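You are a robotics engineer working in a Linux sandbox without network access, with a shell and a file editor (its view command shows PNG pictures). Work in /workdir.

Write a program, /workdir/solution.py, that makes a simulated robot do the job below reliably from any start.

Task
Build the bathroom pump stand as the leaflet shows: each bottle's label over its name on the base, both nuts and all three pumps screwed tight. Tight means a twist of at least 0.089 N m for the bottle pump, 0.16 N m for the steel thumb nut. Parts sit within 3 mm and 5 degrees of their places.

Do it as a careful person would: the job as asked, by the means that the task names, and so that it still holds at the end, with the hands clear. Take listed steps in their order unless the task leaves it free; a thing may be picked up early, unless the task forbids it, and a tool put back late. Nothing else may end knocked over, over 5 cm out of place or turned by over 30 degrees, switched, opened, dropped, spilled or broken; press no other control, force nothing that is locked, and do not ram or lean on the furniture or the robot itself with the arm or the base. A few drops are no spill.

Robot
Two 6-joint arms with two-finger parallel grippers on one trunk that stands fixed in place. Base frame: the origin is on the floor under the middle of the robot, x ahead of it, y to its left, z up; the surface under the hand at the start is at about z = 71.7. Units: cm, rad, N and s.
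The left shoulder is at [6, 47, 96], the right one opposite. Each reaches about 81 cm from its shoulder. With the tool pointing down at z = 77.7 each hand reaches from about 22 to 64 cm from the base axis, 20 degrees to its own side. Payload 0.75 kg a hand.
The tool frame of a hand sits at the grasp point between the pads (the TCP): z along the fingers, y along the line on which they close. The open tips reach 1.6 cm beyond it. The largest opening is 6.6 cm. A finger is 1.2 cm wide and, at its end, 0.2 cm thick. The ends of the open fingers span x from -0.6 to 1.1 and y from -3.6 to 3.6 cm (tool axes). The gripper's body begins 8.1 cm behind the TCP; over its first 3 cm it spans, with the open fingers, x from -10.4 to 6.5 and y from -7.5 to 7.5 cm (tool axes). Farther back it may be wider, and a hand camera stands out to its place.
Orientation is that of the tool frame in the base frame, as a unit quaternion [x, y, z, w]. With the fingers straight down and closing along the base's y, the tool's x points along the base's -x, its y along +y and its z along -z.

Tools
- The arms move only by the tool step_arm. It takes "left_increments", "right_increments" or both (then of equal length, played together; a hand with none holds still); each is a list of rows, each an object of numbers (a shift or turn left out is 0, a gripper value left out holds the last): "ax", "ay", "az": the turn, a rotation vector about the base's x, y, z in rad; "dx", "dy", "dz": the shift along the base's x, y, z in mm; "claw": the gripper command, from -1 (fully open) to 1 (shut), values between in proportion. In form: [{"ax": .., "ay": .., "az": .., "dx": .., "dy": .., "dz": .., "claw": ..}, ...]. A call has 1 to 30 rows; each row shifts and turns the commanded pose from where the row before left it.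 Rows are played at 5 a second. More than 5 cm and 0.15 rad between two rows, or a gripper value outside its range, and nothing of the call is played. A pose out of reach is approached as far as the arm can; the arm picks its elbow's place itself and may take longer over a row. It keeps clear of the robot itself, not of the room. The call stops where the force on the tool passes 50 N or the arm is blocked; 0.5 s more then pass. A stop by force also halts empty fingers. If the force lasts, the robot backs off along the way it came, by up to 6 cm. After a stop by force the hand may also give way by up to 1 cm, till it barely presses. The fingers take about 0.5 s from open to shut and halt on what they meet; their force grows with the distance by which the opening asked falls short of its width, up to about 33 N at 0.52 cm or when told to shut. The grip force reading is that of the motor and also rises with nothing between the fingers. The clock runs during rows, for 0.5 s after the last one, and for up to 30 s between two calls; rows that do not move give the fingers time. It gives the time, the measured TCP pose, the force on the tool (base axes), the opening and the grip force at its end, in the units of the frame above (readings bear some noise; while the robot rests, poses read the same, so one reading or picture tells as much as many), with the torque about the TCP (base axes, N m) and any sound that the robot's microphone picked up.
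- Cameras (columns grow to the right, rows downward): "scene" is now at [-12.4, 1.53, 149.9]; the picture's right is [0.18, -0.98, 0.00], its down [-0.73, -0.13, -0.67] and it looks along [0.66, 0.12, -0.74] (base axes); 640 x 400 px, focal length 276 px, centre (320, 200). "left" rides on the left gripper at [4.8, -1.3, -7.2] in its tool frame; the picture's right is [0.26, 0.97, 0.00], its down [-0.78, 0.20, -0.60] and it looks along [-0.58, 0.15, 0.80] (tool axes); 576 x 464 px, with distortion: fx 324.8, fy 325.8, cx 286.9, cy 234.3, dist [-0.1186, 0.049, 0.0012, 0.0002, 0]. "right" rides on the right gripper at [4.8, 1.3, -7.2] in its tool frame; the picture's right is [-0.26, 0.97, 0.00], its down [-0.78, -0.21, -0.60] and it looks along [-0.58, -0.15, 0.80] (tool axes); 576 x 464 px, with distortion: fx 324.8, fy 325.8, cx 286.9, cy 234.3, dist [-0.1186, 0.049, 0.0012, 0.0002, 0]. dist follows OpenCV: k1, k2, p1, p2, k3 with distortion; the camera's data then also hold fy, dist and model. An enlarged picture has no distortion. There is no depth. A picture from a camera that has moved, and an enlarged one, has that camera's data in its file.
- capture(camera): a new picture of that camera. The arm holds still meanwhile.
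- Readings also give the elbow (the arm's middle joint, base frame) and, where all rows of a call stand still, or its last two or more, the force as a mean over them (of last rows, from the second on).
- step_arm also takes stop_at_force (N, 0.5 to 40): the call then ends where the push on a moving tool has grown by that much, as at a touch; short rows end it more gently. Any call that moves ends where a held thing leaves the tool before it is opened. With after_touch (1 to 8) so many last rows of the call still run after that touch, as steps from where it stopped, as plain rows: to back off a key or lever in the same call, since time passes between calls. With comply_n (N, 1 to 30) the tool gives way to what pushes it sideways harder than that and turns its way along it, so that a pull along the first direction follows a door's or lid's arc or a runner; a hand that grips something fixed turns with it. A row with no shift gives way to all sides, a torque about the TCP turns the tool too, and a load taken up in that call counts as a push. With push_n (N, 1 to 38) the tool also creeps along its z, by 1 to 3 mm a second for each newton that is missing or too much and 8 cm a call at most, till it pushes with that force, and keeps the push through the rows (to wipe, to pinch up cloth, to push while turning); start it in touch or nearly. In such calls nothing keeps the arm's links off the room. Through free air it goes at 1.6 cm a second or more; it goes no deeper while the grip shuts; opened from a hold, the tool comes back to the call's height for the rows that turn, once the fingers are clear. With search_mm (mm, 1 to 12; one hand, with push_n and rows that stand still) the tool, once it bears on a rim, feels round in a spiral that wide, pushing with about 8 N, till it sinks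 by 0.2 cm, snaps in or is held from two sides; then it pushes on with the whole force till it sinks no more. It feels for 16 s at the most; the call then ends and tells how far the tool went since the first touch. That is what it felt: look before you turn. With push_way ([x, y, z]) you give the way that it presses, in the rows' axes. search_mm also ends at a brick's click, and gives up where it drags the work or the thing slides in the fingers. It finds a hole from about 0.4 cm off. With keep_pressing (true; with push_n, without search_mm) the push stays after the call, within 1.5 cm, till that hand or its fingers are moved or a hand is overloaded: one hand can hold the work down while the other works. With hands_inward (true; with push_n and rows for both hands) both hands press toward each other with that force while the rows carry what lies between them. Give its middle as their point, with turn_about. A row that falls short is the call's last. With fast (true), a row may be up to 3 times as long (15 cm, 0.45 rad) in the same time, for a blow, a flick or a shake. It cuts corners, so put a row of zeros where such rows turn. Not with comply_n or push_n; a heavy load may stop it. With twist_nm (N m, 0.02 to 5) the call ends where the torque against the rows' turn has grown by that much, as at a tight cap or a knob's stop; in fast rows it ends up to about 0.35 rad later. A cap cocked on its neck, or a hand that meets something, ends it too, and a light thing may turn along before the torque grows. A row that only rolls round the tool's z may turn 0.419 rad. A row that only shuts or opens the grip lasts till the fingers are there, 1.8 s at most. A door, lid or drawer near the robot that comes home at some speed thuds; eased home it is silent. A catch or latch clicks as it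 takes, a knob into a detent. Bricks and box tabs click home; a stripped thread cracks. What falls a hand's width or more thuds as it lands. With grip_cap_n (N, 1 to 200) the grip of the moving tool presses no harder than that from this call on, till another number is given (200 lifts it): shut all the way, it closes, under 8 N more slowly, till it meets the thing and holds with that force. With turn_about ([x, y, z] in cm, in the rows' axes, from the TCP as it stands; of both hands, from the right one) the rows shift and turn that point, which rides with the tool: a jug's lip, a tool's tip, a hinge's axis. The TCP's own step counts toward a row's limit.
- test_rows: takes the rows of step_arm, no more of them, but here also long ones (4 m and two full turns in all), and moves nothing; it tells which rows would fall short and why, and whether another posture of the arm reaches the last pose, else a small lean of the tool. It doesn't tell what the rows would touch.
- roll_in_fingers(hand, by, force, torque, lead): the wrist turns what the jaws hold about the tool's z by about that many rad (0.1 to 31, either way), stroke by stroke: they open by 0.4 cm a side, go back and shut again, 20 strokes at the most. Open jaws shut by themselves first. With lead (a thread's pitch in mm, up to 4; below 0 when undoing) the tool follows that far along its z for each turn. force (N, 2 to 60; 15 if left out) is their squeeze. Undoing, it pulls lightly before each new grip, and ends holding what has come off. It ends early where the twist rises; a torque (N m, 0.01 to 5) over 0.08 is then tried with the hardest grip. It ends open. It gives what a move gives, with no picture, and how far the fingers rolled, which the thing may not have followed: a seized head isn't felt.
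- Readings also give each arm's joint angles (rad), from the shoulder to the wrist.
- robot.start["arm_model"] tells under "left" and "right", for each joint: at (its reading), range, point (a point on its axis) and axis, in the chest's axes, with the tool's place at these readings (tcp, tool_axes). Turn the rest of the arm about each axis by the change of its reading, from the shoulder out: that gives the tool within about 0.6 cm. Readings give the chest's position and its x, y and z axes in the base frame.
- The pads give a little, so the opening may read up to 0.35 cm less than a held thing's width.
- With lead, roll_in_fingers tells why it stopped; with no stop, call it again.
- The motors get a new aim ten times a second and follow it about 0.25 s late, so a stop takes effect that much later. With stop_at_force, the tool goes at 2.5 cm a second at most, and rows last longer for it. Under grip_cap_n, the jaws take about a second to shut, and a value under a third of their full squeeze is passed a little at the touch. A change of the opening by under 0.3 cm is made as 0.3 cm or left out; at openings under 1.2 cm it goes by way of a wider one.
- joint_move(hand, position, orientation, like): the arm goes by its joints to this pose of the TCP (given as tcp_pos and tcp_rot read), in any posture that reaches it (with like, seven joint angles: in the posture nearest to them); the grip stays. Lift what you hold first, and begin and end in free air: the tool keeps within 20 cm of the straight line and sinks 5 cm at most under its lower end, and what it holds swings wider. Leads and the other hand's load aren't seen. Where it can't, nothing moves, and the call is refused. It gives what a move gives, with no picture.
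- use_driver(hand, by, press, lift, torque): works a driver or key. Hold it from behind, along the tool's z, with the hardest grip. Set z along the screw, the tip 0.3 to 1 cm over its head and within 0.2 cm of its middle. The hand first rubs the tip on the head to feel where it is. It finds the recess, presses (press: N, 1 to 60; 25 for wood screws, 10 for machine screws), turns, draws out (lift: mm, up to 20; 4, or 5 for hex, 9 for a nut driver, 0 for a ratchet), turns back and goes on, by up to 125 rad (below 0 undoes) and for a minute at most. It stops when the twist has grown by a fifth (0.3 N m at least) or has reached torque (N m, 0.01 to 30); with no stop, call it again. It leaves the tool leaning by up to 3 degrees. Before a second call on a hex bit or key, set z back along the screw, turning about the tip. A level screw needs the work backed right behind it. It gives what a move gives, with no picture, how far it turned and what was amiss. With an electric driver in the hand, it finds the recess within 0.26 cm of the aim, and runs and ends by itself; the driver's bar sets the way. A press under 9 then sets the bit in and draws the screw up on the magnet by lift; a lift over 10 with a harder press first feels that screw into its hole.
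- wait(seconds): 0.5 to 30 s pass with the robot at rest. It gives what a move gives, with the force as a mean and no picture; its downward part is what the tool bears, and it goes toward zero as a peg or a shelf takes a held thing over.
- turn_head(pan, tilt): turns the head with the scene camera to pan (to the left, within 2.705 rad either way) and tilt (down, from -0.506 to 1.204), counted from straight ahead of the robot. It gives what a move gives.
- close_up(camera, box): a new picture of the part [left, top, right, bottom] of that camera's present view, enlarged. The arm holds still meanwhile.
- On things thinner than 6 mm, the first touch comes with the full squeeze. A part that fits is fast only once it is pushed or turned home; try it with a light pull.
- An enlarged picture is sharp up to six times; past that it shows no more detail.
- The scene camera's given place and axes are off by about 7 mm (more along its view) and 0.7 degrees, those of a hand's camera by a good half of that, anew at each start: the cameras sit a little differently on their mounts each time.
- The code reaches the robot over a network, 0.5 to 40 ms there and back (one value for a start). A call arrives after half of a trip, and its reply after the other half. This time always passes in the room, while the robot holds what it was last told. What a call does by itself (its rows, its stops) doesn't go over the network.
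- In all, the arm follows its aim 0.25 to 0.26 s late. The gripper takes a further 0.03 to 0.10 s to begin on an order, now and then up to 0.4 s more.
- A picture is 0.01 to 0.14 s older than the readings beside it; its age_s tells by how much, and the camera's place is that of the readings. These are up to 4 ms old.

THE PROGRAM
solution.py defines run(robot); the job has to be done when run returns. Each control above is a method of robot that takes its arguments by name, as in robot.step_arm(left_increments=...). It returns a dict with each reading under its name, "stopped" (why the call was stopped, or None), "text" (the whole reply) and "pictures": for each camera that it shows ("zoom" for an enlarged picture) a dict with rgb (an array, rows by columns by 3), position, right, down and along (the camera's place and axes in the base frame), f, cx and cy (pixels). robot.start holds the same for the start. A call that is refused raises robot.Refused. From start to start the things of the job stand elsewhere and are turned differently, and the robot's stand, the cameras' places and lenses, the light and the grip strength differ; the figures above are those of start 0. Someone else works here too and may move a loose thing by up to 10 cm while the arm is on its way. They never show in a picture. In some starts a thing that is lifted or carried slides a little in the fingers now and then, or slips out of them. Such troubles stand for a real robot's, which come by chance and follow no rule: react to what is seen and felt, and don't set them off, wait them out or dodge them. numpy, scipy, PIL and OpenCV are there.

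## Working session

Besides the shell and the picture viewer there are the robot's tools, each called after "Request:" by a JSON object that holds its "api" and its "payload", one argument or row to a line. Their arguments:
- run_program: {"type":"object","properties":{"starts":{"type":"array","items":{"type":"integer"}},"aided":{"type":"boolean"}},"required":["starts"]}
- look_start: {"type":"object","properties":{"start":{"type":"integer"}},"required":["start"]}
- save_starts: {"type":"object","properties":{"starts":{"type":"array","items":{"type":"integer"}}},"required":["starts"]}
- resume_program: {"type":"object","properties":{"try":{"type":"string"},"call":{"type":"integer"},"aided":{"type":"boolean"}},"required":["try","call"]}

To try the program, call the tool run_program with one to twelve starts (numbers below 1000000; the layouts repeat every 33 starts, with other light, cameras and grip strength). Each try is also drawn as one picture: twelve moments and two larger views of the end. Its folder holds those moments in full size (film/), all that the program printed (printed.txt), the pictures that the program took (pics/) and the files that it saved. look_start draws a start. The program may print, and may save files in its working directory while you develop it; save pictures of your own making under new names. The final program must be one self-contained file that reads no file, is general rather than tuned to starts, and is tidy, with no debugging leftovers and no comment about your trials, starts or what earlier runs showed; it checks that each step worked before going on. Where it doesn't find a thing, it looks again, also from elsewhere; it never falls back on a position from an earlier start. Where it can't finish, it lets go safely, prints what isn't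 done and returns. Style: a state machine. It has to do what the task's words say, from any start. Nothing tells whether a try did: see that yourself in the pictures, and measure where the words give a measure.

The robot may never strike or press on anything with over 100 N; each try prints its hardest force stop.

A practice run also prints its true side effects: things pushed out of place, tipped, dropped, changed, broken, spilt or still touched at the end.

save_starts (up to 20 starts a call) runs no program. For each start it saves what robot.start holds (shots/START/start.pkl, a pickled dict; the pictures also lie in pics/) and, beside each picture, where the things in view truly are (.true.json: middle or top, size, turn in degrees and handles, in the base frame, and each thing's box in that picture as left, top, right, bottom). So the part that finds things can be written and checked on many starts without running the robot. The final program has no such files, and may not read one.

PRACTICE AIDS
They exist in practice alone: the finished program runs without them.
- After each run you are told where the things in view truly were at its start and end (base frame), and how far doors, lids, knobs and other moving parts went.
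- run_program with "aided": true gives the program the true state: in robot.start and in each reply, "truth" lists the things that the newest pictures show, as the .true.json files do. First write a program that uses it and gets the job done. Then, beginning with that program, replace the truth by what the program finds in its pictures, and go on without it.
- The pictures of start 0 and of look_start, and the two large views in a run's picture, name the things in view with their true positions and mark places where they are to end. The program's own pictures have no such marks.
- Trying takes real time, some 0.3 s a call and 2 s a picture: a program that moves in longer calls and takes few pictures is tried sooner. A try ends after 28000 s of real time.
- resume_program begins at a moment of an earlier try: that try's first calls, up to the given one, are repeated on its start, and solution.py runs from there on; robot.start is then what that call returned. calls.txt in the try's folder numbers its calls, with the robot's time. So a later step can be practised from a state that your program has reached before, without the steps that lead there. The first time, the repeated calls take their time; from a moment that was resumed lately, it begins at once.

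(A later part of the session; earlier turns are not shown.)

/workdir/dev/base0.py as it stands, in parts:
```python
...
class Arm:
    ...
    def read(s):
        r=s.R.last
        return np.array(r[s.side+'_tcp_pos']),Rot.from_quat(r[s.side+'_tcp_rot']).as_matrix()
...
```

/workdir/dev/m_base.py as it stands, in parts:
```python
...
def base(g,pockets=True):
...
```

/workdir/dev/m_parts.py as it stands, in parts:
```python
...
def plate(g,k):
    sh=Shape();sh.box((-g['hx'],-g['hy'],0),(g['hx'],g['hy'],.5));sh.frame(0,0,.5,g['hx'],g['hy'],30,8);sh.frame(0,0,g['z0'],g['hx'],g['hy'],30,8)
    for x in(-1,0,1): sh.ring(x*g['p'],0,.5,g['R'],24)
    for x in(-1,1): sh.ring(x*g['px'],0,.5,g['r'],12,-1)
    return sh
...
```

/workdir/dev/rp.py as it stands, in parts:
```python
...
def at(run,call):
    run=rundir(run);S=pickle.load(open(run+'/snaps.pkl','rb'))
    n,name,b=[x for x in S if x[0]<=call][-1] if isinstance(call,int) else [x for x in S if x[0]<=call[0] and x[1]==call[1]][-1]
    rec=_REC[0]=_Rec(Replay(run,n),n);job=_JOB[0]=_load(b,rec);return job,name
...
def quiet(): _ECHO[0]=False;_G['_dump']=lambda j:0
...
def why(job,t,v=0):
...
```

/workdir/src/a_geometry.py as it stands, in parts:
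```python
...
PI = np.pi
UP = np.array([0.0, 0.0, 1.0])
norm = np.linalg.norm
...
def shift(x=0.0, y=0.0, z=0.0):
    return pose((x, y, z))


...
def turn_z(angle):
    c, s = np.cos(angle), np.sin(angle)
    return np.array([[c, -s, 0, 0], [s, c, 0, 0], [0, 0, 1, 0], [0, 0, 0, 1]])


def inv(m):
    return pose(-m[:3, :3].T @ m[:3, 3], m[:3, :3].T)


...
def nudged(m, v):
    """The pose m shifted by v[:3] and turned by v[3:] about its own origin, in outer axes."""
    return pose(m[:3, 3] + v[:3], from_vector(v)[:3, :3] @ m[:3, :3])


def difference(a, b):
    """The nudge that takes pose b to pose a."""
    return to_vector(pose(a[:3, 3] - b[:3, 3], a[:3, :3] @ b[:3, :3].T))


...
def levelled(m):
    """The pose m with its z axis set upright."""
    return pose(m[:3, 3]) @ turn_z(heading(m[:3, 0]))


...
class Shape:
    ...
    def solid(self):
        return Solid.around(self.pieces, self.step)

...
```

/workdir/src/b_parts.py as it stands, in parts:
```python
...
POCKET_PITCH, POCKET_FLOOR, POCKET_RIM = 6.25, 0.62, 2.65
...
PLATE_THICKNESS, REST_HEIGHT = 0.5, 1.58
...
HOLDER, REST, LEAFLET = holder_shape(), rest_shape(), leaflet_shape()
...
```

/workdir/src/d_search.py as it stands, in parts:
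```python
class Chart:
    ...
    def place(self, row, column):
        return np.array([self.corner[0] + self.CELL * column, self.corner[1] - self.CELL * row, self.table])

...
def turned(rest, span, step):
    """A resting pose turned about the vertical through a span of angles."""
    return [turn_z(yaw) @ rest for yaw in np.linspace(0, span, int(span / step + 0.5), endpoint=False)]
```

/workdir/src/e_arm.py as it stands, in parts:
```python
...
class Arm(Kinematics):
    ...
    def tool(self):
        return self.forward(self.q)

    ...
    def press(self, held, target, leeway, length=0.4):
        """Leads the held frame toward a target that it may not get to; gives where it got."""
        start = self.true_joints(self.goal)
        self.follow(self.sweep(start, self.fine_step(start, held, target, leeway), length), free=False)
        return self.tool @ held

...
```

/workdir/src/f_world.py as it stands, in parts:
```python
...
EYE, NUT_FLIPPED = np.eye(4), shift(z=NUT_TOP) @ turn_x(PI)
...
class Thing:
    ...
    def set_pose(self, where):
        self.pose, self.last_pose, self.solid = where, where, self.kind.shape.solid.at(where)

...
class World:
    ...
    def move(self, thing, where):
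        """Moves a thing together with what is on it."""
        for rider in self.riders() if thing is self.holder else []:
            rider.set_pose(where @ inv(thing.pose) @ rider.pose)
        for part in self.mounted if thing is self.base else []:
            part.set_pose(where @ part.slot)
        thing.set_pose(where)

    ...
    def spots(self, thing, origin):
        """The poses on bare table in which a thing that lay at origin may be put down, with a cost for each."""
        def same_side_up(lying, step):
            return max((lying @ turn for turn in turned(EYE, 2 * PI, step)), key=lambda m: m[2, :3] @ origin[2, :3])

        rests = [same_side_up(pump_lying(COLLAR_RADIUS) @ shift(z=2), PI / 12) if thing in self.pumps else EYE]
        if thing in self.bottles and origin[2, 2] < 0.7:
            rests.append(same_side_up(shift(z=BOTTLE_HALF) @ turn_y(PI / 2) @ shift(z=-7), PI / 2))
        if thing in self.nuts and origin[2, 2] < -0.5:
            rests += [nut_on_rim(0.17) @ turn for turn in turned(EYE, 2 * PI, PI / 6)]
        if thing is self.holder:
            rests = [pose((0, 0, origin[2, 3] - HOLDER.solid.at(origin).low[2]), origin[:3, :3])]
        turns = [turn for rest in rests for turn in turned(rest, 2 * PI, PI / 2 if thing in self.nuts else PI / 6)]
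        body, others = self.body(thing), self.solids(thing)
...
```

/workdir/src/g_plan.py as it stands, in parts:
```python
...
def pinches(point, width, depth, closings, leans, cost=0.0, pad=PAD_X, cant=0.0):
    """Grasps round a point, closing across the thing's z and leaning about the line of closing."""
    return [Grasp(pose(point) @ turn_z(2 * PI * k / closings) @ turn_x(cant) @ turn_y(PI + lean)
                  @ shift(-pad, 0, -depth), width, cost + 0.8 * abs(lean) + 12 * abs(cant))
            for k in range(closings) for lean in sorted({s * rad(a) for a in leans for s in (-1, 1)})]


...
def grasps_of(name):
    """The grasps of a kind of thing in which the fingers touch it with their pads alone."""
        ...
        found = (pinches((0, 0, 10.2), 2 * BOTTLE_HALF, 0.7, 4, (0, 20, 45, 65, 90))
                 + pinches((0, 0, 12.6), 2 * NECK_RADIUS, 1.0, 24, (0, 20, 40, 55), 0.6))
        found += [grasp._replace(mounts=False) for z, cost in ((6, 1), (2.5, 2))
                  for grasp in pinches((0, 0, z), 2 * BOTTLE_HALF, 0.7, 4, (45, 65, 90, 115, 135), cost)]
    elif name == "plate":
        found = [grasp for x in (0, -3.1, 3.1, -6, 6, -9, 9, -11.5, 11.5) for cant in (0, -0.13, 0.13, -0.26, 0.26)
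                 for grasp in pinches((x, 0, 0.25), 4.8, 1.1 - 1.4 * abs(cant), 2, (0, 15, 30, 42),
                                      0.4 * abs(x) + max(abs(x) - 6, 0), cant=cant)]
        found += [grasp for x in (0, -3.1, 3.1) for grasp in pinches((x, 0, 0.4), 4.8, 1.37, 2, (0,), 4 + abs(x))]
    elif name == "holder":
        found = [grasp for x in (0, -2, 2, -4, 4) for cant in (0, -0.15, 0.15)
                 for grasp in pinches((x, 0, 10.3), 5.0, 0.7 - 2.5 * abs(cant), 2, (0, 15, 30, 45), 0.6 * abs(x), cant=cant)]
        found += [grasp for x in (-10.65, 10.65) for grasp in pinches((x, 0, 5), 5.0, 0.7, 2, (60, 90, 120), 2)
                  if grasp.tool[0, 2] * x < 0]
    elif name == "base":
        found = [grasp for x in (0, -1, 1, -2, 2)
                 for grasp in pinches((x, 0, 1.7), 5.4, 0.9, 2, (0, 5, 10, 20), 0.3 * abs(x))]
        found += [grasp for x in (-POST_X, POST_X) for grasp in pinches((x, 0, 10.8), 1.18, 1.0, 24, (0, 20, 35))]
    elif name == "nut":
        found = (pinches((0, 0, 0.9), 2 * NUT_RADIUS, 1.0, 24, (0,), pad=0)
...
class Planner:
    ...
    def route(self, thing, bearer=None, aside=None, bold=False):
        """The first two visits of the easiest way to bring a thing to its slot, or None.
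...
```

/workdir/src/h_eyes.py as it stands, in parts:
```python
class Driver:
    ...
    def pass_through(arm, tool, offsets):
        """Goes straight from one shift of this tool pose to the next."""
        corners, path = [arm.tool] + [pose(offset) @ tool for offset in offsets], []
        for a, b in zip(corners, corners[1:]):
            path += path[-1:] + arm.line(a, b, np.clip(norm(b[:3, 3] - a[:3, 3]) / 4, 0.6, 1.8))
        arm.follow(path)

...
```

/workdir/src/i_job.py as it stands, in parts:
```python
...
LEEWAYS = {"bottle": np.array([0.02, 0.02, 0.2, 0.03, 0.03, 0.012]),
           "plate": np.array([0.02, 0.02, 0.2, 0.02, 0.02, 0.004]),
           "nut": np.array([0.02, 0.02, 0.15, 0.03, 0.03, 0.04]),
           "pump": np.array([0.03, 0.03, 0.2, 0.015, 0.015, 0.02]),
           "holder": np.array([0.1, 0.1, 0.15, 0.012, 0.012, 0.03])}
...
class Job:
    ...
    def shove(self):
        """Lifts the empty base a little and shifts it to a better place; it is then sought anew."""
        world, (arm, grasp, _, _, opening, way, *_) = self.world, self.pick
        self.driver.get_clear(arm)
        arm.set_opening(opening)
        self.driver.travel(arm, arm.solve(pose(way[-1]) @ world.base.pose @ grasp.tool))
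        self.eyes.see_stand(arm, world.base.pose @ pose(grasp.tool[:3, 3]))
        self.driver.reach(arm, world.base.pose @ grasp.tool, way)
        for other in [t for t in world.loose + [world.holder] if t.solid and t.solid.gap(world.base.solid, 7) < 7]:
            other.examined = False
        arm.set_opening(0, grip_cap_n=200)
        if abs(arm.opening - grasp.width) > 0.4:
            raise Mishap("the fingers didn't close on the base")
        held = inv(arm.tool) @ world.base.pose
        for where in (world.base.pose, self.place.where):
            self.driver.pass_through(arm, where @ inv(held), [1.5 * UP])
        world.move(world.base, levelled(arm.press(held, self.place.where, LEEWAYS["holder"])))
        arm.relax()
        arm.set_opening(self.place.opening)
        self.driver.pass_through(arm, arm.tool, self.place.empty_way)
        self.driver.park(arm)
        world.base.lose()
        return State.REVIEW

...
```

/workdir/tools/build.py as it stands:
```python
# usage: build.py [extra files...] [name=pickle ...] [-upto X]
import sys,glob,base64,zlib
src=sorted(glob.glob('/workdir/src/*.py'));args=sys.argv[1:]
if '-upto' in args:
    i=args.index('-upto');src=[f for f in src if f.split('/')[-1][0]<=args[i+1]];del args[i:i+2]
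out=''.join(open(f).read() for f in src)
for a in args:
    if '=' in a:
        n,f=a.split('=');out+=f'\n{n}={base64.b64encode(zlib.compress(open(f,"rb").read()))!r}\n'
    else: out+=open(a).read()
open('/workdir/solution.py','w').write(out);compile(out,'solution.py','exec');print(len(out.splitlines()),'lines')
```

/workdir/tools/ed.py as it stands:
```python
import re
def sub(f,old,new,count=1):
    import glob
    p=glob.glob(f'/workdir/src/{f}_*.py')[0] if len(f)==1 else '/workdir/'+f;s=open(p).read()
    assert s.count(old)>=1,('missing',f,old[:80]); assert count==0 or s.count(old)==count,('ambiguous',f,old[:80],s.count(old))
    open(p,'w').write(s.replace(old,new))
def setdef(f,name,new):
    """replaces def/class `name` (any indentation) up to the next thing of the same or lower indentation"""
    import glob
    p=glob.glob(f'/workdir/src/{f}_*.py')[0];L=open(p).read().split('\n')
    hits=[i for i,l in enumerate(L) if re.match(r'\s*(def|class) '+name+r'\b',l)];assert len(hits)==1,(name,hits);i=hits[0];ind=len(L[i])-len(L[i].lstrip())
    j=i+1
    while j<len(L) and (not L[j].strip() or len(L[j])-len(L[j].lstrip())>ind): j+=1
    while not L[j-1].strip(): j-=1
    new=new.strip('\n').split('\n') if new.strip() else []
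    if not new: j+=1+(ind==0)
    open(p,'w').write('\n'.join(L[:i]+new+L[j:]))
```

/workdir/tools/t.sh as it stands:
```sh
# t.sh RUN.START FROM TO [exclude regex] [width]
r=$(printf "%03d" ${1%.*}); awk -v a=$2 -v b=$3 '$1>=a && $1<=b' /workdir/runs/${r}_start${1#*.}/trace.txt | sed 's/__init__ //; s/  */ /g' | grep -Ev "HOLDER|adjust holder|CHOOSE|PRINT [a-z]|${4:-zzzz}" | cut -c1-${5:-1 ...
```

```bash
cd /workdir && cat > /tmp/a.py <<'E'
exec(open('/workdir/dev/rp.py').read());quiet()
np.set_printoptions(precision=2,suppress=True,linewidth=200)
job,name=at('50.192',(301,'GRASP'));print(job.pick.grasp, job.pick.opening,job.pick.loaded_way)
print(why(job,job.world.plate,1))
job,name=at('50.192',(325,'REVIEW'));W=job.world;W.plate.set_pose(W.plate.last_pose)
print(why(job,job.world.plate,1))
E
python3 /tmp/a.py; sh tools/t.sh 50.192 301 312 '' 200; grep -h 'route plate' runs/050_*/trace.txt | cut -c1-120; grep -n 'REST\b\|^PLATE\|REST_HEIGHT' src/b_parts.py
```

```text
Grasp(tool=array([[ 1.  , -0.  , -0.  , 11.15],
       [-0.  , -0.97, -0.26,  0.19],
       [-0.  ,  0.26, -0.97,  0.96],
       [ 0.  ,  0.  ,  0.  ,  1.  ]]), width=4.8, cost=np.float64(13.220000000000002), mounts=True) 5.6 [array([0. , 0. , 0.8]), array([0. , 0. , 3.8])]
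left 4.8 [6.67 0.12 0.7 ] [ 0.17 -0.52 -0.84] [-0.21 -0.85  0.48] f:table -0.01
left 4.8 [6.06 0.21 1.04] [ 0.17 -0.52 -0.84] [ 0.21  0.85 -0.48] f:table -0.01
left 4.8 [9.53 0.16 0.85] [ 0.22 -0.28 -0.94] [-0.16 -0.96  0.25] f:rest -0.35
left 4.8 [9.67 0.12 0.7 ] [ 0.17 -0.52 -0.84] [-0.21 -0.85  0.48] f:rest -0.31
left 4.8 [9.75 0.08 0.55] [ 0.12 -0.68 -0.72] [-0.24 -0.72  0.65] f:rest -0.38
left 4.8 [9.23 0.2  1.  ] [ 0.12 -0.68 -0.72] [ 0.24  0.72 -0.65] f:rest -0.41
left 4.8 [9.06 0.21 1.04] [ 0.17 -0.52 -0.84] [ 0.21  0.85 -0.48] f:rest -0.3
left 4.8 [8.85 0.21 1.02] [ 0.22 -0.28 -0.94] [ 0.16  0.96 -0.25] f:rest -0.34
left 4.8 [11.85  0.19  0.96] [ 0.25 -0.02 -0.97] [-0.1 -1.   0. ] f:table 0.12
left 4.8 [12.03  0.16  0.85] [ 0.22 -0.28 -0.94] [-0.16 -0.96  0.25] f:table 0.03
left 4.8 [12.17  0.12  0.7 ] [ 0.17 -0.52 -0.84] [-0.21 -0.85  0.48] f:table -0.01
left 4.8 [12.25  0.08  0.55] [ 0.12 -0.68 -0.72] [-0.24 -0.72  0.65] p:leaflet -0.56
left 4.8 [11.73  0.2   1.  ] [ 0.12 -0.68 -0.72] [ 0.24  0.72 -0.65] f:table 0.0
left 4.8 [11.56  0.21  1.04] [ 0.17 -0.52 -0.84] [ 0.21  0.85 -0.48] f:table -0.02
left 4.8 [11.35  0.21  1.02] [ 0.22 -0.28 -0.94] [ 0.16  0.96 -0.25] f:table 0.02
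left 4.8 [11.15  0.19  0.96] [ 0.25 -0.02 -0.97] [ 0.1  1.  -0. ] f:table 0.12
({'f:table': 9, 'f:rest': 6, 'p:leaflet': 1}, (0.12, 'f', 'table'))
({}, (-9,))
 301 468 fit<fitted> q0.78 n625 d[-0.01 -0.00 -0.00|-0.0 -0.0 -0.0] 
 301 468 find leaflet(79,14) holder(56,-31) base(39,4) plate(62,7) nut0(54,-10) nut1(40,-42) pump0(40,-27) pump1(35,-39) pump2? 
 301 468 find leaflet(79,14) holder(56,-31) base(39,4) plate(62,7) nut0(54,-10) nut1(40,-42) pump0(40,-27) pump1(35,-39) pump2? cpu4
 301 468 route plate None 
 301 468 blockers plate: [] 
 301 468 route plate bold l w4.8 t14 o0.8 c2.8 @62,7 -> l w4.8 t15 o1.8 c0.4 slot0 
 301 468 GRASP plate
 304 476 fit<adjust> PLATE q0.81 n210 d[0.05 -0.11 0.10|-0.2 -0.4 -0.1] 
 304 476 adjust plate True (61.61,7.29,73.90 y84.4 t0.2) ERR[ 0.41 -1.11 0.05] y-95 t0 
 307 480 steer 2 steps, miss d[0.05 0.02 0.05|-0.2 -0.6 -0.3] 
 309 482 steer 1 steps, miss d[-0.00 -0.09 0.09|0.1 -0.0 -0.3] 
 310 484 set_opening left 0.0 -> 4.6 grip32.7 
 311 486 !! GRASP plate Mishap('stopped in row 9 (left hand): the held thing left the tool; the commanded pose is now the measured one') @ play<follow<pass_through<grasp
 311 486 RECOVER plate
 258    299  route plate l w4.8 t0 o1.8 c0.2 @54,10 -> l w4.8 t0 o1.8 c1.4 slot0 
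 319    443  route plate l w4.8 t0 o1.8 c0.2 @41,29 -> l w4.8 t0 o1.8 c1.4 slot0 
 225    323  route plate l w4.8 t30 o1.8 c0.2 @57,9 -> l w4.8 t30 o1.8 c1.4 slot0 
 241    280  route plate l w4.8 t0 o1.8 c0.2 @54,10 -> l w4.8 t0 o1.8 c1.4 slot0 
 261    378  route plate l w4.8 t0 o1.8 c0.2 @41,29 -> l w4.8 t0 o1.8 c1.4 slot0 
 251    325  route plate l w4.8 t0 o1.8 c0.2 @50,17 -> l w4.8 t0 o1.8 c1.4 slot0 
 226    302  route plate l w4.8 t0 o1.8 c0.2 @50,18 -> l w4.8 t0 o1.8 c1.4 slot0 
 276    379  route plate l w4.8 t42 o1.8 c0.3 @57,9 -> l w4.8 t42 o1.8 c1.9 slot0 
 301    468  route plate None 
 301    468  route plate bold l w4.8 t14 o0.8 c2.8 @62,7 -> l w4.8 t15 o1.8 c0.4 slot0 
 324    502  route plate None 
 324    502  route plate bold None 
 336    525  route plate None 
 336    525  route plate bold None 
 360    564  route plate None 
 360    564  route plate bold None 
 235    332  route plate l w4.8 t30 o1.8 c0.2 @57,9 -> l w4.8 t30 o1.8 c1.4 slot0 
 255    345  route plate None 
 255    345  route plate bold l w4.8 t15 o0.8 c3.1 @62,7 -> l w4.8 t15 o1.8 c0.4 slot0 
 235    310  route plate l w4.8 t1 o1.8 c0.2 @48,2 -> l w4.8 t0 o1.8 c1.4 slot0 
10:PLATE_THICKNESS, REST_HEIGHT = 0.5, 1.58
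133:        shape.box((x, -3.2, 0), (x + 1.4, 3.2, REST_HEIGHT))
149:HOLDER, REST, LEAFLET = holder_shape(), rest_shape(), leaflet_shape()
```

```bash
cd /workdir && cat src/b_parts.py | sed -n 1,174p | grep -v '^$' | sed -n '1,16p;38,62p;100,160p'; grep -h 'route plate' runs/04[5-9]_*/trace.txt runs/04[34]_*/trace.txt | grep -v ' t[01] o1.8' | cut -c1-120
```

```text
# ---------------------------------------------------------------------------------------------
# The things' forms. Each stands on z = 0; the base's front, a label and a spout face -y.
# ---------------------------------------------------------------------------------------------
POCKET_PITCH, POCKET_FLOOR, POCKET_RIM = 6.25, 0.62, 2.65
POST_X, POST_TOP, STUD_TOP = 11.6, 12.0, 13.8
BOTTLE_HALF, BOTTLE_SHOULDER, BOTTLE_TOP, NECK_RADIUS = 2.3, 11.2, 13.4, 1.16
PLATE_THICKNESS, REST_HEIGHT = 0.5, 1.58
NUT_RADIUS, NUT_BOSS, NUT_TOP = 1.2, 0.5, 1.4
TUBE_END, COLLAR_RADIUS, COLLAR_TOP, PUMP_TOP, SPOUT_Z, SPOUT_END = -9.8, 1.5, 1.6, 4.4, 4.0, 2.93
def base_shape():
    shape = Shape()
    shape.box((-12.8, -3.35, 0), (12.8, 3.35, POCKET_FLOOR))
    shape.frame(0, 0, POCKET_FLOOR, 12.79, 3.3, 30, 14, 1)
    for x in (-POST_X, POST_X):
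        shape.cylinder(x, 0, POCKET_FLOOR, POST_TOP, 0.59, 8)
        shape.cylinder(x, 0, POST_TOP, STUD_TOP, 0.22, 6)
        shape.rod((*corner, 0.5), (*corner, brim), r, 14)
        shape.line((*corner, brim), (*following, brim), (0, 0, 0), 14, radius=r)
    shape.frame(0, 0, 0.1, BOTTLE_HALF - 0.03, BOTTLE_HALF - 0.03, 6, 6)
    shape.rod((0, 0, 11.66), (0, 0, BOTTLE_TOP), NECK_RADIUS, 5)
    shape.ring(0, 0, BOTTLE_TOP, NECK_RADIUS, 24, 1)
    shape.ring(0, 0, BOTTLE_TOP, 0.88, 24, -1)
    if label:
        for s in (-1, 1):
            shape.line((1.95 * s, -BOTTLE_HALF, 3.3), (1.95 * s, -BOTTLE_HALF, 8.5), (s, 0, 0), 10)
            shape.line((-1.95, -BOTTLE_HALF, 5.9 + 2.58 * s), (1.95, -BOTTLE_HALF, 5.9 + 2.58 * s), (0, 0, s), 8)
    if creases:
        shape.frame(0, 0, BOTTLE_SHOULDER, 2.2, 2.2, 12, 12)
        for x, y in itertools.product((-2.2, 2.2), repeat=2):
            shape.line((x, y, 0.5), (x, y, brim), (x, y, 0), 12)
    return shape
def plate_shape():
    shape = Shape()
    webs = (-14.1, -POCKET_PITCH, 0, POCKET_PITCH, 14.1)
    for s in (-1, 1):
        shape.box((-12.8, s * 1.2, 0), (12.8, s * 2.4, PLATE_THICKNESS))
        for a, b in zip(webs, webs[1:]):
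            section = ((a + 1.35, -0.1), (b - 1.35, -0.1), (max(a + 0.6, -12.8), 1.3), (min(b - 0.6, 12.8), 1.3))
            shape.pieces.append(np.array([(x, s * y, z) for x, y in section for z in (0, PLATE_THICKNESS)]))
    shape.frame(0, 0, PLATE_THICKNESS, 12.8, 2.4, 30, 8)
    shape.frame(0, 0, 0, 12.8, 2.4, 30, 8)
    shape = Shape(0.8)
    shape.box((-11.25, -4.47, 0), (11.25, 4.47, 0.6))
    shape.box((-11.25, -2.5, 9.85), (11.25, 2.5, 10.7))
    for z, half_y in ((0, 4.47), (0.6, 4.47), (9.85, 2.5), (10.7, 2.5)):
        shape.frame(0, 0, z, 11.25, half_y, 20, 6)
    for s in (-1, 1):
        shape.box((s * 10.65 - 0.6, -2.5, 0.6), (s * 10.65 + 0.6, 2.5, 9.85))
        for x, y in itertools.product((10.05, 11.25), (-2.5, 2.5)):
            shape.line((s * x, y, 0.6), (s * x, y, 9.85), (0, y, 0), 8)
    for x in (-6.55, 0, 6.55):
        shape.ring(x, 0, 10.7, 0.73, 12)
    return shape
def rest_shape():
    shape = Shape(0.8)
    shape.box((-9.6, -1.0, 0), (9.6, 1.0, 0.6))
    for x in (-9.6, 8.2):
        shape.box((x, -3.2, 0), (x + 1.4, 3.2, REST_HEIGHT))
    return shape
def leaflet_shape():
    shape = Shape(1.5)
    section = ((-9.75, 0), (-9.75, 0.6), (5.6, 26.6), (9.7, 26.6), (9.7, 0))
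    shape.pieces.append(np.array([(x, y, z) for x in (-21, 21) for y, z in section]))
    shape.line((-21, -9.75, 0.6), (21, -9.75, 0.6), (0, -1, 0), 30, 1)
    for x in (-21, 21):
        shape.line((x, -9.75, 0.6), (x, -4.3, 9.8), (x, 0, 0), 15, 1)
    return shape
BASE, BOTTLE, PLATE, NUT = base_shape(), bottle_shape(), plate_shape(), nut_shape()
PUMP, PUMP_BODY, LABELLED_BOTTLE = pump_shape(spout=True), pump_shape(), bottle_shape(label=True)
HOLDER, REST, LEAFLET = holder_shape(), rest_shape(), leaflet_shape()
PAD_X = 0.35
# A finger's sections: z, x from and to, and how far its inner and outer face lie beyond the opening.
FINGER = ((1.6, -0.15, 0.87, 0.0, 0.28), (-3.0, -1.8, 1.8, 0.3, 2.2), (-4.2, -2.8, 2.8, 0.3, 2.7),
          (-8.1, -2.8, 2.8, 0.3, 3.2))
@functools.lru_cache(None)
def fingers_solid(opening):
    pieces = []
    for s in (-1, 1):
        sections = [box_corners((x0, s * (opening / 2 + y0), z), (x1, s * (opening / 2 + y1), z))[::2]
                    for z, x0, x1, y0, y1 in FINGER]
        pieces += [np.vstack(pair) for pair in zip(sections, sections[1:])]
    return Solid.around(pieces, 0.5)
PALM = Solid.around([box_corners((-3.2, -7.5, -11.5), (3.2, 7.5, -8.1)),
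                     box_corners((-10.4, -2.4, -14.5), (0, 2.4, -8.1)),
                     box_corners((3.0, -3.2, -11.0), (6.5, 3.2, -5.6)),
                     box_corners((-3.5, -3.5, -23.0), (3.5, 3.5, -11.5))], 1.0)
FOREARM_SOLID = Solid.around([box_corners((-3.5, -3.5, -3), (3.5, 3.5, 32))], 1.5)
# The deck that carries the arms, and their feet; z counts from the shoulders' height.
DECK = Solid.around([box_corners((-25, -64, -36), (17.2, 64, -12.5))]
                    + [np.vstack([disc_corners(6, y, z, 7.5) for z in (-12.5, 4)]) for y in (-47, 47)], 2.0)
 200    242  route plate None 
 200    242  route plate bold l w4.8 t17 o1.8 c5.6 @50,8 -> l w4.8 t17 o1.8 c2.2 slot0 
 215    227  route plate l w4.8 t30 o1.8 c0.2 @52,-2 -> l w4.8 t30 o1.8 c1.4 slot0 
 221    276  route plate l w4.8 t15 o1.8 c0.2 @53,4 -> l w4.8 t15 o1.8 c1.7 slot0 
 202    212  route plate r w4.8 t30 o1.8 c0.2 @52,2 -> r w4.8 t30 o1.8 c1.4 slot0 
 218    322  route plate l w4.8 t30 o1.8 c0.2 @57,9 -> l w4.8 t30 o1.8 c1.4 slot0 
 226    249  route plate r w4.8 t15 o1.8 c3.8 @40,-16 -> r w4.8 t15 o1.8 c1.8 slot0 
 248    287  route plate None 
 248    287  route plate bold None 
 261    298  route plate None 
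 261    298  route plate bold None 
 274    308  route plate None 
 274    308  route plate bold None 
 223    286  route plate l w4.8 t30 o1.8 c0.2 @49,-1 -> l w4.8 t30 o1.8 c1.4 slot0 
 204    273  route plate l w4.8 t15 o1.8 c0.9 @53,-3 -> l w4.8 t15 o1.8 c0.2 slot0 
 216    246  route plate l w4.8 t30 o1.8 c0.2 @52,-2 -> l w4.8 t30 o1.8 c1.4 slot0 
 231    301  route plate l w4.8 t15 o1.8 c0.2 @53,4 -> l w4.8 t15 o1.8 c1.7 slot0 
 207    278  route plate l w4.8 t30 o1.8 c0.2 @57,9 -> l w4.8 t30 o1.8 c1.4 slot0 
 239    295  route plate l w4.8 t31 o1.8 c0.3 @62,7 -> l w4.8 t31 o1.8 c0.3 slot0 
 202    255  route plate l w4.8 t30 o1.8 c0.2 @49,-1 -> l w4.8 t30 o1.8 c1.4 slot0 
 211    287  route plate l w4.8 t30 o1.8 c0.3 @57,9 -> l w4.8 t30 o1.8 c1.4 slot0 
 220    276  route plate None 
 220    276  route plate bold l w4.8 t15 o0.8 c3.1 @62,7 -> l w4.8 t15 o1.8 c0.4 slot0 
 296    386  route plate l w4.8 t30 o1.8 c0.2 @57,9 -> l w4.8 t30 o1.8 c1.4 slot0 
 327    425  route plate None 
 327    425  route plate bold l w4.8 t15 o0.8 c2.5 @62,7 -> l w4.8 t15 o1.8 c0.4 slot0 
 268    346  route plate l w4.8 t30 o1.8 c0.2 @57,9 -> l w4.8 t30 o1.8 c1.4 slot0 
 346    435  route plate None 
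 346    435  route plate bold l w4.8 t15 o0.8 c3.1 @62,7 -> l w4.8 t15 o1.8 c0.4 slot0 
 297    378  route plate l w4.8 t30 o1.8 c0.2 @57,9 -> l w4.8 t30 o1.8 c1.4 slot0 
 333    454  route plate None 
 333    454  route plate bold l w4.8 t15 o0.8 c2.7 @62,7 -> l w4.8 t15 o1.8 c0.4 slot0 
 207    206  route plate l w4.8 t30 o1.8 c0.2 @52,4 -> l w4.8 t30 o1.8 c1.4 slot0 
 201    225  route plate l w4.8 t15 o1.8 c0.2 @53,4 -> l w4.8 t15 o1.8 c1.7 slot0 
 221    239  route plate l w4.8 t15 o1.8 c0.2 @55,8 -> l w4.8 t15 o1.8 c1.7 slot0 
 196    220  route plate l w4.8 t30 o1.8 c0.2 @57,9 -> l w4.8 t30 o1.8 c1.4 slot0 
 242    297  route plate None 
 242    297  route plate bold l w4.8 t31 o1.8 c0.3 @57,5 -> l w4.8 t31 o1.8 c2.6 slot0 
 242    298  route plate l w4.8 t15 o1.8 c0.4 @45,4 -> l w4.8 t15 o1.8 c1.5 slot0 
 197    221  route plate l w4.8 t42 o1.8 c0.2 @54,-3 -> l w4.8 t42 o1.8 c1.9 slot0 
 225    244  route plate r w4.8 t30 o1.8 c0.2 @47,2 -> r w4.8 t30 o1.8 c1.4 slot0 
 224    246  route plate l w4.8 t30 o1.8 c0.2 @52,4 -> l w4.8 t30 o1.8 c1.4 slot0 
 229    246  route plate l w4.8 t15 o1.8 c0.2 @55,8 -> l w4.8 t15 o1.8 c1.7 slot0 
 198    226  route plate l w4.8 t30 o1.8 c0.2 @58,9 -> l w4.8 t30 o1.8 c1.4 slot0 
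 192    250  route plate None 
 192    250  route plate bold r w4.8 t42 o1.8 c2.1 @52,-3 -> r w4.8 t42 o1.8 c2.7 slot0 
 217    244  route plate l w4.8 t15 o1.8 c0.3 @48,1 -> l w4.8 t15 o1.8 c1.7 slot0 
 257    346  route plate l w4.8 t15 o1.8 c0.2 @50,7 -> l w4.8 t15 o1.8 c1.7 slot0 
```

```bash
cd /workdir && grep -n 'class Solid' -A32 src/a_geometry.py | grep -n -E 'def |self\.' | head -20; grep -n 'world\.rest\|self\.rest\b' src/*.py
```

```text
4:126-    def __init__(self, pieces, where, planes, starts, points):
5:127-        self.pieces, self.where = pieces, where
6:128-        self.planes, self.starts, self.points = planes, starts, points
7:129-        self.low, self.high = points.min(0), points.max(0)
10:132-    def around(cls, pieces, step=0.6):
27:149-    def at(self, m):
28:150-        return Solid(self.pieces, m @ self.where, self.planes @ inv(m), self.starts, put(m, self.points))
30:152-    def distance(self, points):
32:154-        beyond = self.planes[:, :3] @ points.T + self.planes[:, 3:]
33:155-        return np.maximum.reduceat(beyond, self.starts).min(0)
src/f_world.py:103:        self.table, self.deck, self.rest = 72.0, DECK.at(shift(z=shoulder_height)), None
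src/f_world.py:122:        return things + [self.deck] + ([self.rest] if self.rest else [])
src/h_eyes.py:218:        blocks = [t.solid for t in rivals] + ([world.rest] if world.rest and thing in world.nuts else [])
src/h_eyes.py:260:            world.rest = REST.solid.at(where @ shift(z=-REST_HEIGHT))
src/h_eyes.py:627:        world.table, world.rest = calibration.base[2, 3], None
```

```bash
cd /workdir && python3 - <<'E'
exec(open('/workdir/tools/ed.py').read())
sub('h','''            world.rest = REST.solid.at(where @ shift(z=-REST_HEIGHT))
''','''            if not (thing.moves and world.rest):
                world.rest = REST.solid.at(where @ shift(z=-REST_HEIGHT))
''')
sub('f','''        """The poses on bare table in which a thing that lay at origin may be put down, with a cost for each."""
        def same_side_up(lying, step):
            return max((lying @ turn for turn in turned(EYE, 2 * PI, step)), key=lambda m: m[2, :3] @ origin[2, :3])

''','''        """The free poses in which a thing that lay at origin may be put down, with a cost for each."""
        def same_side_up(lying, step):
            return max((lying @ turn for turn in turned(EYE, 2 * PI, step)), key=lambda m: m[2, :3] @ origin[2, :3])

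        if thing is self.plate and self.rest:
            places = list(itertools.product((-3, 0, 3), (-2, 0, 2)))
            return [self.rest.where @ shift(x, y, REST_HEIGHT) for x, y in places], 0.2 * norm(places, axis=1)
''')
sub('g','''        found += [grasp for x in (0, -3.1, 3.1) for grasp in pinches((x, 0, 0.4), 4.8, 1.37, 2, (0,), 4 + abs(x))]
''','''        found += [grasp for x in (0, -3.1, 3.1) for grasp in pinches((x, 0, 0.4), 4.8, 1.37, 2, (0,), 4 + abs(x))]
        found += [grasp._replace(mounts=False) for x in (-POCKET_PITCH / 2, POCKET_PITCH / 2)
                  for grasp in pinches((x, 0, 0.25), 3.9, 1.0, 4, (0, 15, 30), 6)]
''')
sub('i','''        held = inv(arm.tool) @ world.base.pose
        for where in (world.base.pose, self.place.where):
            self.driver.pass_through(arm, where @ inv(held), [1.5 * UP])
        world.move(world.base, levelled(arm.press(held, self.place.where, LEEWAYS["holder"])))
''','''        held, aim, leeway = inv(arm.tool) @ world.base.pose, shift(z=0.6) @ self.place.where, LEEWAYS["holder"]
        lag = difference(aim, arm.press(held, aim, leeway)) * (1, 1, 0, 0, 0, 1)
        world.move(world.base, levelled(arm.press(held, nudged(aim, lag / max(1, norm(lag) / 2)), leeway)))
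''')
sub('i','"""Lifts the empty base a little and shifts it to a better place; it is then sought anew."""','"""Slides the empty base, which is too heavy to lift, to a better place; it is then sought anew."""')
E
cat > /tmp/a.py <<'E'
exec(open('/workdir/dev/rp.py').read());quiet()
np.set_printoptions(precision=2,suppress=True,linewidth=200)
print([(g.tool[:3,3],g.tool[:3,2]) for g in grasps_of('plate') if not g.mounts][:10])
for r,c in (('50.192',(301,'GRASP')),('50.192',(325,'REVIEW')),('50.93',(255,'GRASP')),('50.190',(276,'GRASP'))):
  job,name=at(r,c);W=job.world;W.plate.set_pose(W.plate.last_pose)
  v=job.planner.route(W.plate)
  print(r,v and (v[0].arm.side,v[0].grasp.width,v[0].grasp.tool[:3,3],v[0].grasp.tool[:3,2],v[0].opening,v[0].cost,v[1].cost,v[1].where[:3,3]))
  if v and v[1].slot is None:
    W.plate.set_pose(v[1].where);v=job.planner.route(W.plate);print('  then',v and (v[0].arm.side,v[0].grasp.width,v[0].grasp.tool[:3,3],v[0].grasp.tool[:3,2],v[0].opening,v[0].cost,v[1].cost,v[1].where[:3,3]))
E
python3 /tmp/a.py
```

```text
[]
50.192 None
50.192 None
50.93 None
50.190 ('left', 4.8, array([4.1 , 0.  , 0.83]), array([-0.67,  0.  , -0.74]), 6.6, np.float64(0.2632523502281032), np.float64(1.874907843158853), array([38.08,  6.88, 83.25]))
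```

```bash
cd /workdir && grep -n 'def plate_shape' -A20 src/b_parts.py | tail -11; grep -n 'def hides' -A22 src/a_geometry.py
```

```text
72-    for x in (-POCKET_PITCH, 0, POCKET_PITCH):
73-        shape.ring(x, 0, PLATE_THICKNESS, 1.28, 24)
74-    for x in (-POST_X, POST_X):
75-        shape.ring(x, 0, PLATE_THICKNESS, 0.38, 12)
76-    return shape
77-
78-
79-def nut_shape():
80-    """The nut. Its boss is wider than its edge, which thus counts only where it is seen from below."""
81-    shape = Shape(0.4)
82-    shape.cylinder(0, 0, NUT_BOSS, NUT_TOP, NUT_RADIUS, 24)
180:    def hides(self, points, eye, shrink=0.04):
181-        """Tells for each point whether the solid lies between it and the eye."""
182-        start = self.planes[:, :3] @ points.T + self.planes[:, 3:] + shrink
183-        end = self.planes[:, :3] @ eye[:, None] + self.planes[:, 3:] + shrink
184-        falls = start > end
185-        crossing = start / np.where(falls, start - end, start - end - 1e-9)
186-        enter = np.maximum.reduceat(np.where(falls, crossing, 0), self.starts)
187-        leave = np.minimum.reduceat(np.where(falls, 1, crossing), self.starts)
188-        return (np.maximum(enter, 0) < np.minimum(leave, 1)).any(0)
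189-
190-
191-class Shape:
192-    """A thing's form: convex pieces, and samples of the edges that it shows in pictures.
193-
194-    A sample's tone is 1 where the thing is brighter than what lies beyond the edge, -1 where
195-    it is darker, and 0 where it may be either. dark and pale hold places that always look so.
196-    """
197-
198-    def __init__(self, step=0.6):
199-        self.pieces, self.rows, self.step = [], [], step
200-        self.dark = self.pale = np.zeros((0, 3))
201-
202-    @classmethod
```

```bash
cd /workdir && python3 - <<'E'
exec(open('/workdir/tools/ed.py').read())
sub('g','''        found += [grasp._replace(mounts=False) for x in (-POCKET_PITCH / 2, POCKET_PITCH / 2)
                  for grasp in pinches((x, 0, 0.25), 3.9, 1.0, 4, (0, 15, 30), 6)]
''','''        found += [grasp._replace(mounts=False) for x in (-10, 10)
                  for grasp in pinches((x, 0, 0.25), 5.55, 1.05, 4, (0, 15, 25), 8) if abs(grasp.tool[0, 1]) > 0.5]
''')
sub('b','section = ((a + 1.35, -0.1), (b - 1.35, -0.1), (max(a + 0.6, -12.8), 1.3), (min(b - 0.6, 12.8), 1.3))','section = ((a + 1.35, -0.1), (b - 1.35, -0.1), (max(a + 0.9, -12.8), 1.3), (min(b - 0.9, 12.8), 1.3))')
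E
python3 /tmp/a.py
```

```text
[(array([-10.  ,  -0.13,   1.35]), array([ 0.  ,  0.42, -0.91])), (array([-10.  ,   0.07,   1.35]), array([ 0.  ,  0.26, -0.97])), (array([-10.  ,   0.35,   1.3 ]), array([ 0.,  0., -1.])), (array([-10.  ,   0.61,   1.17]), array([-0.  , -0.26, -0.97])), (array([-10.  ,   0.13,   1.35]), array([-0.  , -0.42, -0.91])), (array([-10.  ,  -0.07,   1.35]), array([-0.  , -0.26, -0.97])), (array([-10.  ,  -0.35,   1.3 ]), array([-0., -0., -1.])), (array([-10.  ,  -0.61,   1.17]), array([ 0.  ,  0.26, -0.97])), (array([10.  , -0.13,  1.35]), array([ 0.  ,  0.42, -0.91])), (array([10.  ,  0.07,  1.35]), array([ 0.  ,  0.26, -0.97]))]
50.192 ('left', 5.55, array([10.  ,  0.13,  1.35]), array([-0.  , -0.42, -0.91]), 6.6, np.float64(2.956970457017331), np.float64(2.362885178932173), array([59.57,  7.59, 73.81]))
  then ('left', 4.8, array([11.4 ,  0.13,  1.22]), array([-0.26, -0.13, -0.96]), 6.6, np.float64(0.27763659089372467), np.float64(0.3116365908937158), array([39.43,  4.24, 84.31]))
50.192 ('left', 5.55, array([10.  ,  0.13,  1.35]), array([-0.  , -0.42, -0.91]), 6.6, np.float64(2.9569704570170643), np.float64(2.3628851789320846), array([60.78,  7.34, 73.79]))
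  then ('right', 4.8, array([-11.85,   0.12,   1.16]), array([ 0.67, -0.1 , -0.74]), 6.6, np.float64(1.538793052575899), np.float64(0.3302326710831095), array([39.41,  4.24, 84.31]))
50.93 ('left', 5.55, array([10.  ,  0.13,  1.35]), array([-0.  , -0.42, -0.91]), 6.6, np.float64(2.95697045701729), np.float64(2.3628851789320677), array([59.72,  7.53, 73.77]))
  then ('left', 4.8, array([11.4 ,  0.13,  1.22]), array([-0.26, -0.13, -0.96]), 6.6, np.float64(0.2776365908937336), np.float64(0.311636590893707), array([36.87,  2.62, 84.28]))
50.190 ('left', 4.8, array([4.1 , 0.  , 0.83]), array([-0.67,  0.  , -0.74]), 6.6, np.float64(0.2632523502281032), np.float64(1.874907843158853), array([38.08,  6.88, 83.25]))
```

```bash
cd /workdir && python3 - <<'E'
exec(open('/workdir/tools/ed.py').read())
sub('f','''            places = list(itertools.product((-3, 0, 3), (-2, 0, 2)))
            return [self.rest.where @ shift(x, y, REST_HEIGHT) for x, y in places], 0.2 * norm(places, axis=1)
''','''            moves = list(itertools.product((-3, 0, 3), (-1.7, 0, 1.7), (-0.2, 0, 0.2)))
            poses = [self.rest.where @ shift(x, y, REST_HEIGHT) @ turn_z(yaw) for x, y, yaw in moves]
            return poses, 0.2 * norm(moves, axis=1)
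''')
E
python3 /tmp/a.py | tail -7; grep -h -A12 'GRASP plate' runs/050_start93/trace.txt runs/049_start126/trace.txt | grep -E 'see_load|set_open' | cut -c1-200
```

```text
50.192 ('left', 5.55, array([10.  ,  0.13,  1.35]), array([-0.  , -0.42, -0.91]), 6.6, np.float64(2.956970457017331), np.float64(2.2922095117153294), array([59.87,  7.56, 73.81]))
  then ('left', 4.8, array([4.1 , 0.  , 0.83]), array([-0.67,  0.  , -0.74]), 6.6, np.float64(1.4942427471184727), np.float64(1.8749078431589357), array([39.43,  4.24, 84.31]))
50.192 ('left', 5.55, array([10.  ,  0.13,  1.35]), array([-0.  , -0.42, -0.91]), 6.6, np.float64(2.9569704570170643), np.float64(2.2912213829357944), array([61.07,  7.29, 73.79]))
  then ('left', 4.8, array([11.75, -0.  ,  1.38]), array([-0.5 ,  0.  , -0.87]), 6.6, np.float64(0.20687786669376454), np.float64(0.24287786669374456), array([39.41,  4.24, 84.31]))
50.93 ('left', 5.55, array([10.  ,  0.13,  1.35]), array([-0.  , -0.42, -0.91]), 6.6, np.float64(2.95697045701729), np.float64(2.2901714009921728), array([60.02,  7.5 , 73.77]))
  then ('left', 4.8, array([4.1 , 0.  , 0.83]), array([-0.67,  0.  , -0.74]), 6.6, np.float64(1.4942427471183914), np.float64(1.874907843158853), array([36.87,  2.62, 84.28]))
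50.190 ('left', 4.8, array([4.1 , 0.  , 0.83]), array([-0.67,  0.  , -0.74]), 6.6, np.float64(0.2632523502281032), np.float64(1.874907843158853), array([38.08,  6.88, 83.25]))
 266    359  set_opening left 0.0 -> 4.61 grip32.9 
 268    361  see_load (61.88,7.30,77.87 y84.7 t0.6) ERR[ 0.38 -0.89  0.02] y-95 t1 open4.61 
 270    364  see_load (36.53,2.61,89.44 y104.5 t0.9) ERR[ 0.33 -0.6   0.09] y-75 t1 open4.61 
 338    439  set_opening left 0.0 -> 4.61 grip32.5 
 340    441  see_load (61.83,7.05,77.71 y84.6 t0.8) ERR[ 0.53 -1.05 -0.14] y-94 t1 open4.61 
 343    448  see_load (41.95,5.05,89.88 y137.8 t0.1) ERR[ 0.55 -0.75  0.13] y-42 t1 open4.61 
```

```bash
cd /workdir && python3 tools/build.py dev/trace.py && OMP_NUM_THREADS=1 timeout 500 python3 dev/dry.py real 27 2 25 2>&1 | tail -8 | cut -c1-250
```

```text
3158 lines
27 ok shove(-8,-3,-20d 3.2>-0.5 l at [45.  6.]) plate-end  moves 1112111122 15s
2 ok  moves 1111112110 12s
25 ok missing shove(-2,-2,-10d 2.2>-0.5 l at [38.  7.])  moves 111111112 7s
```

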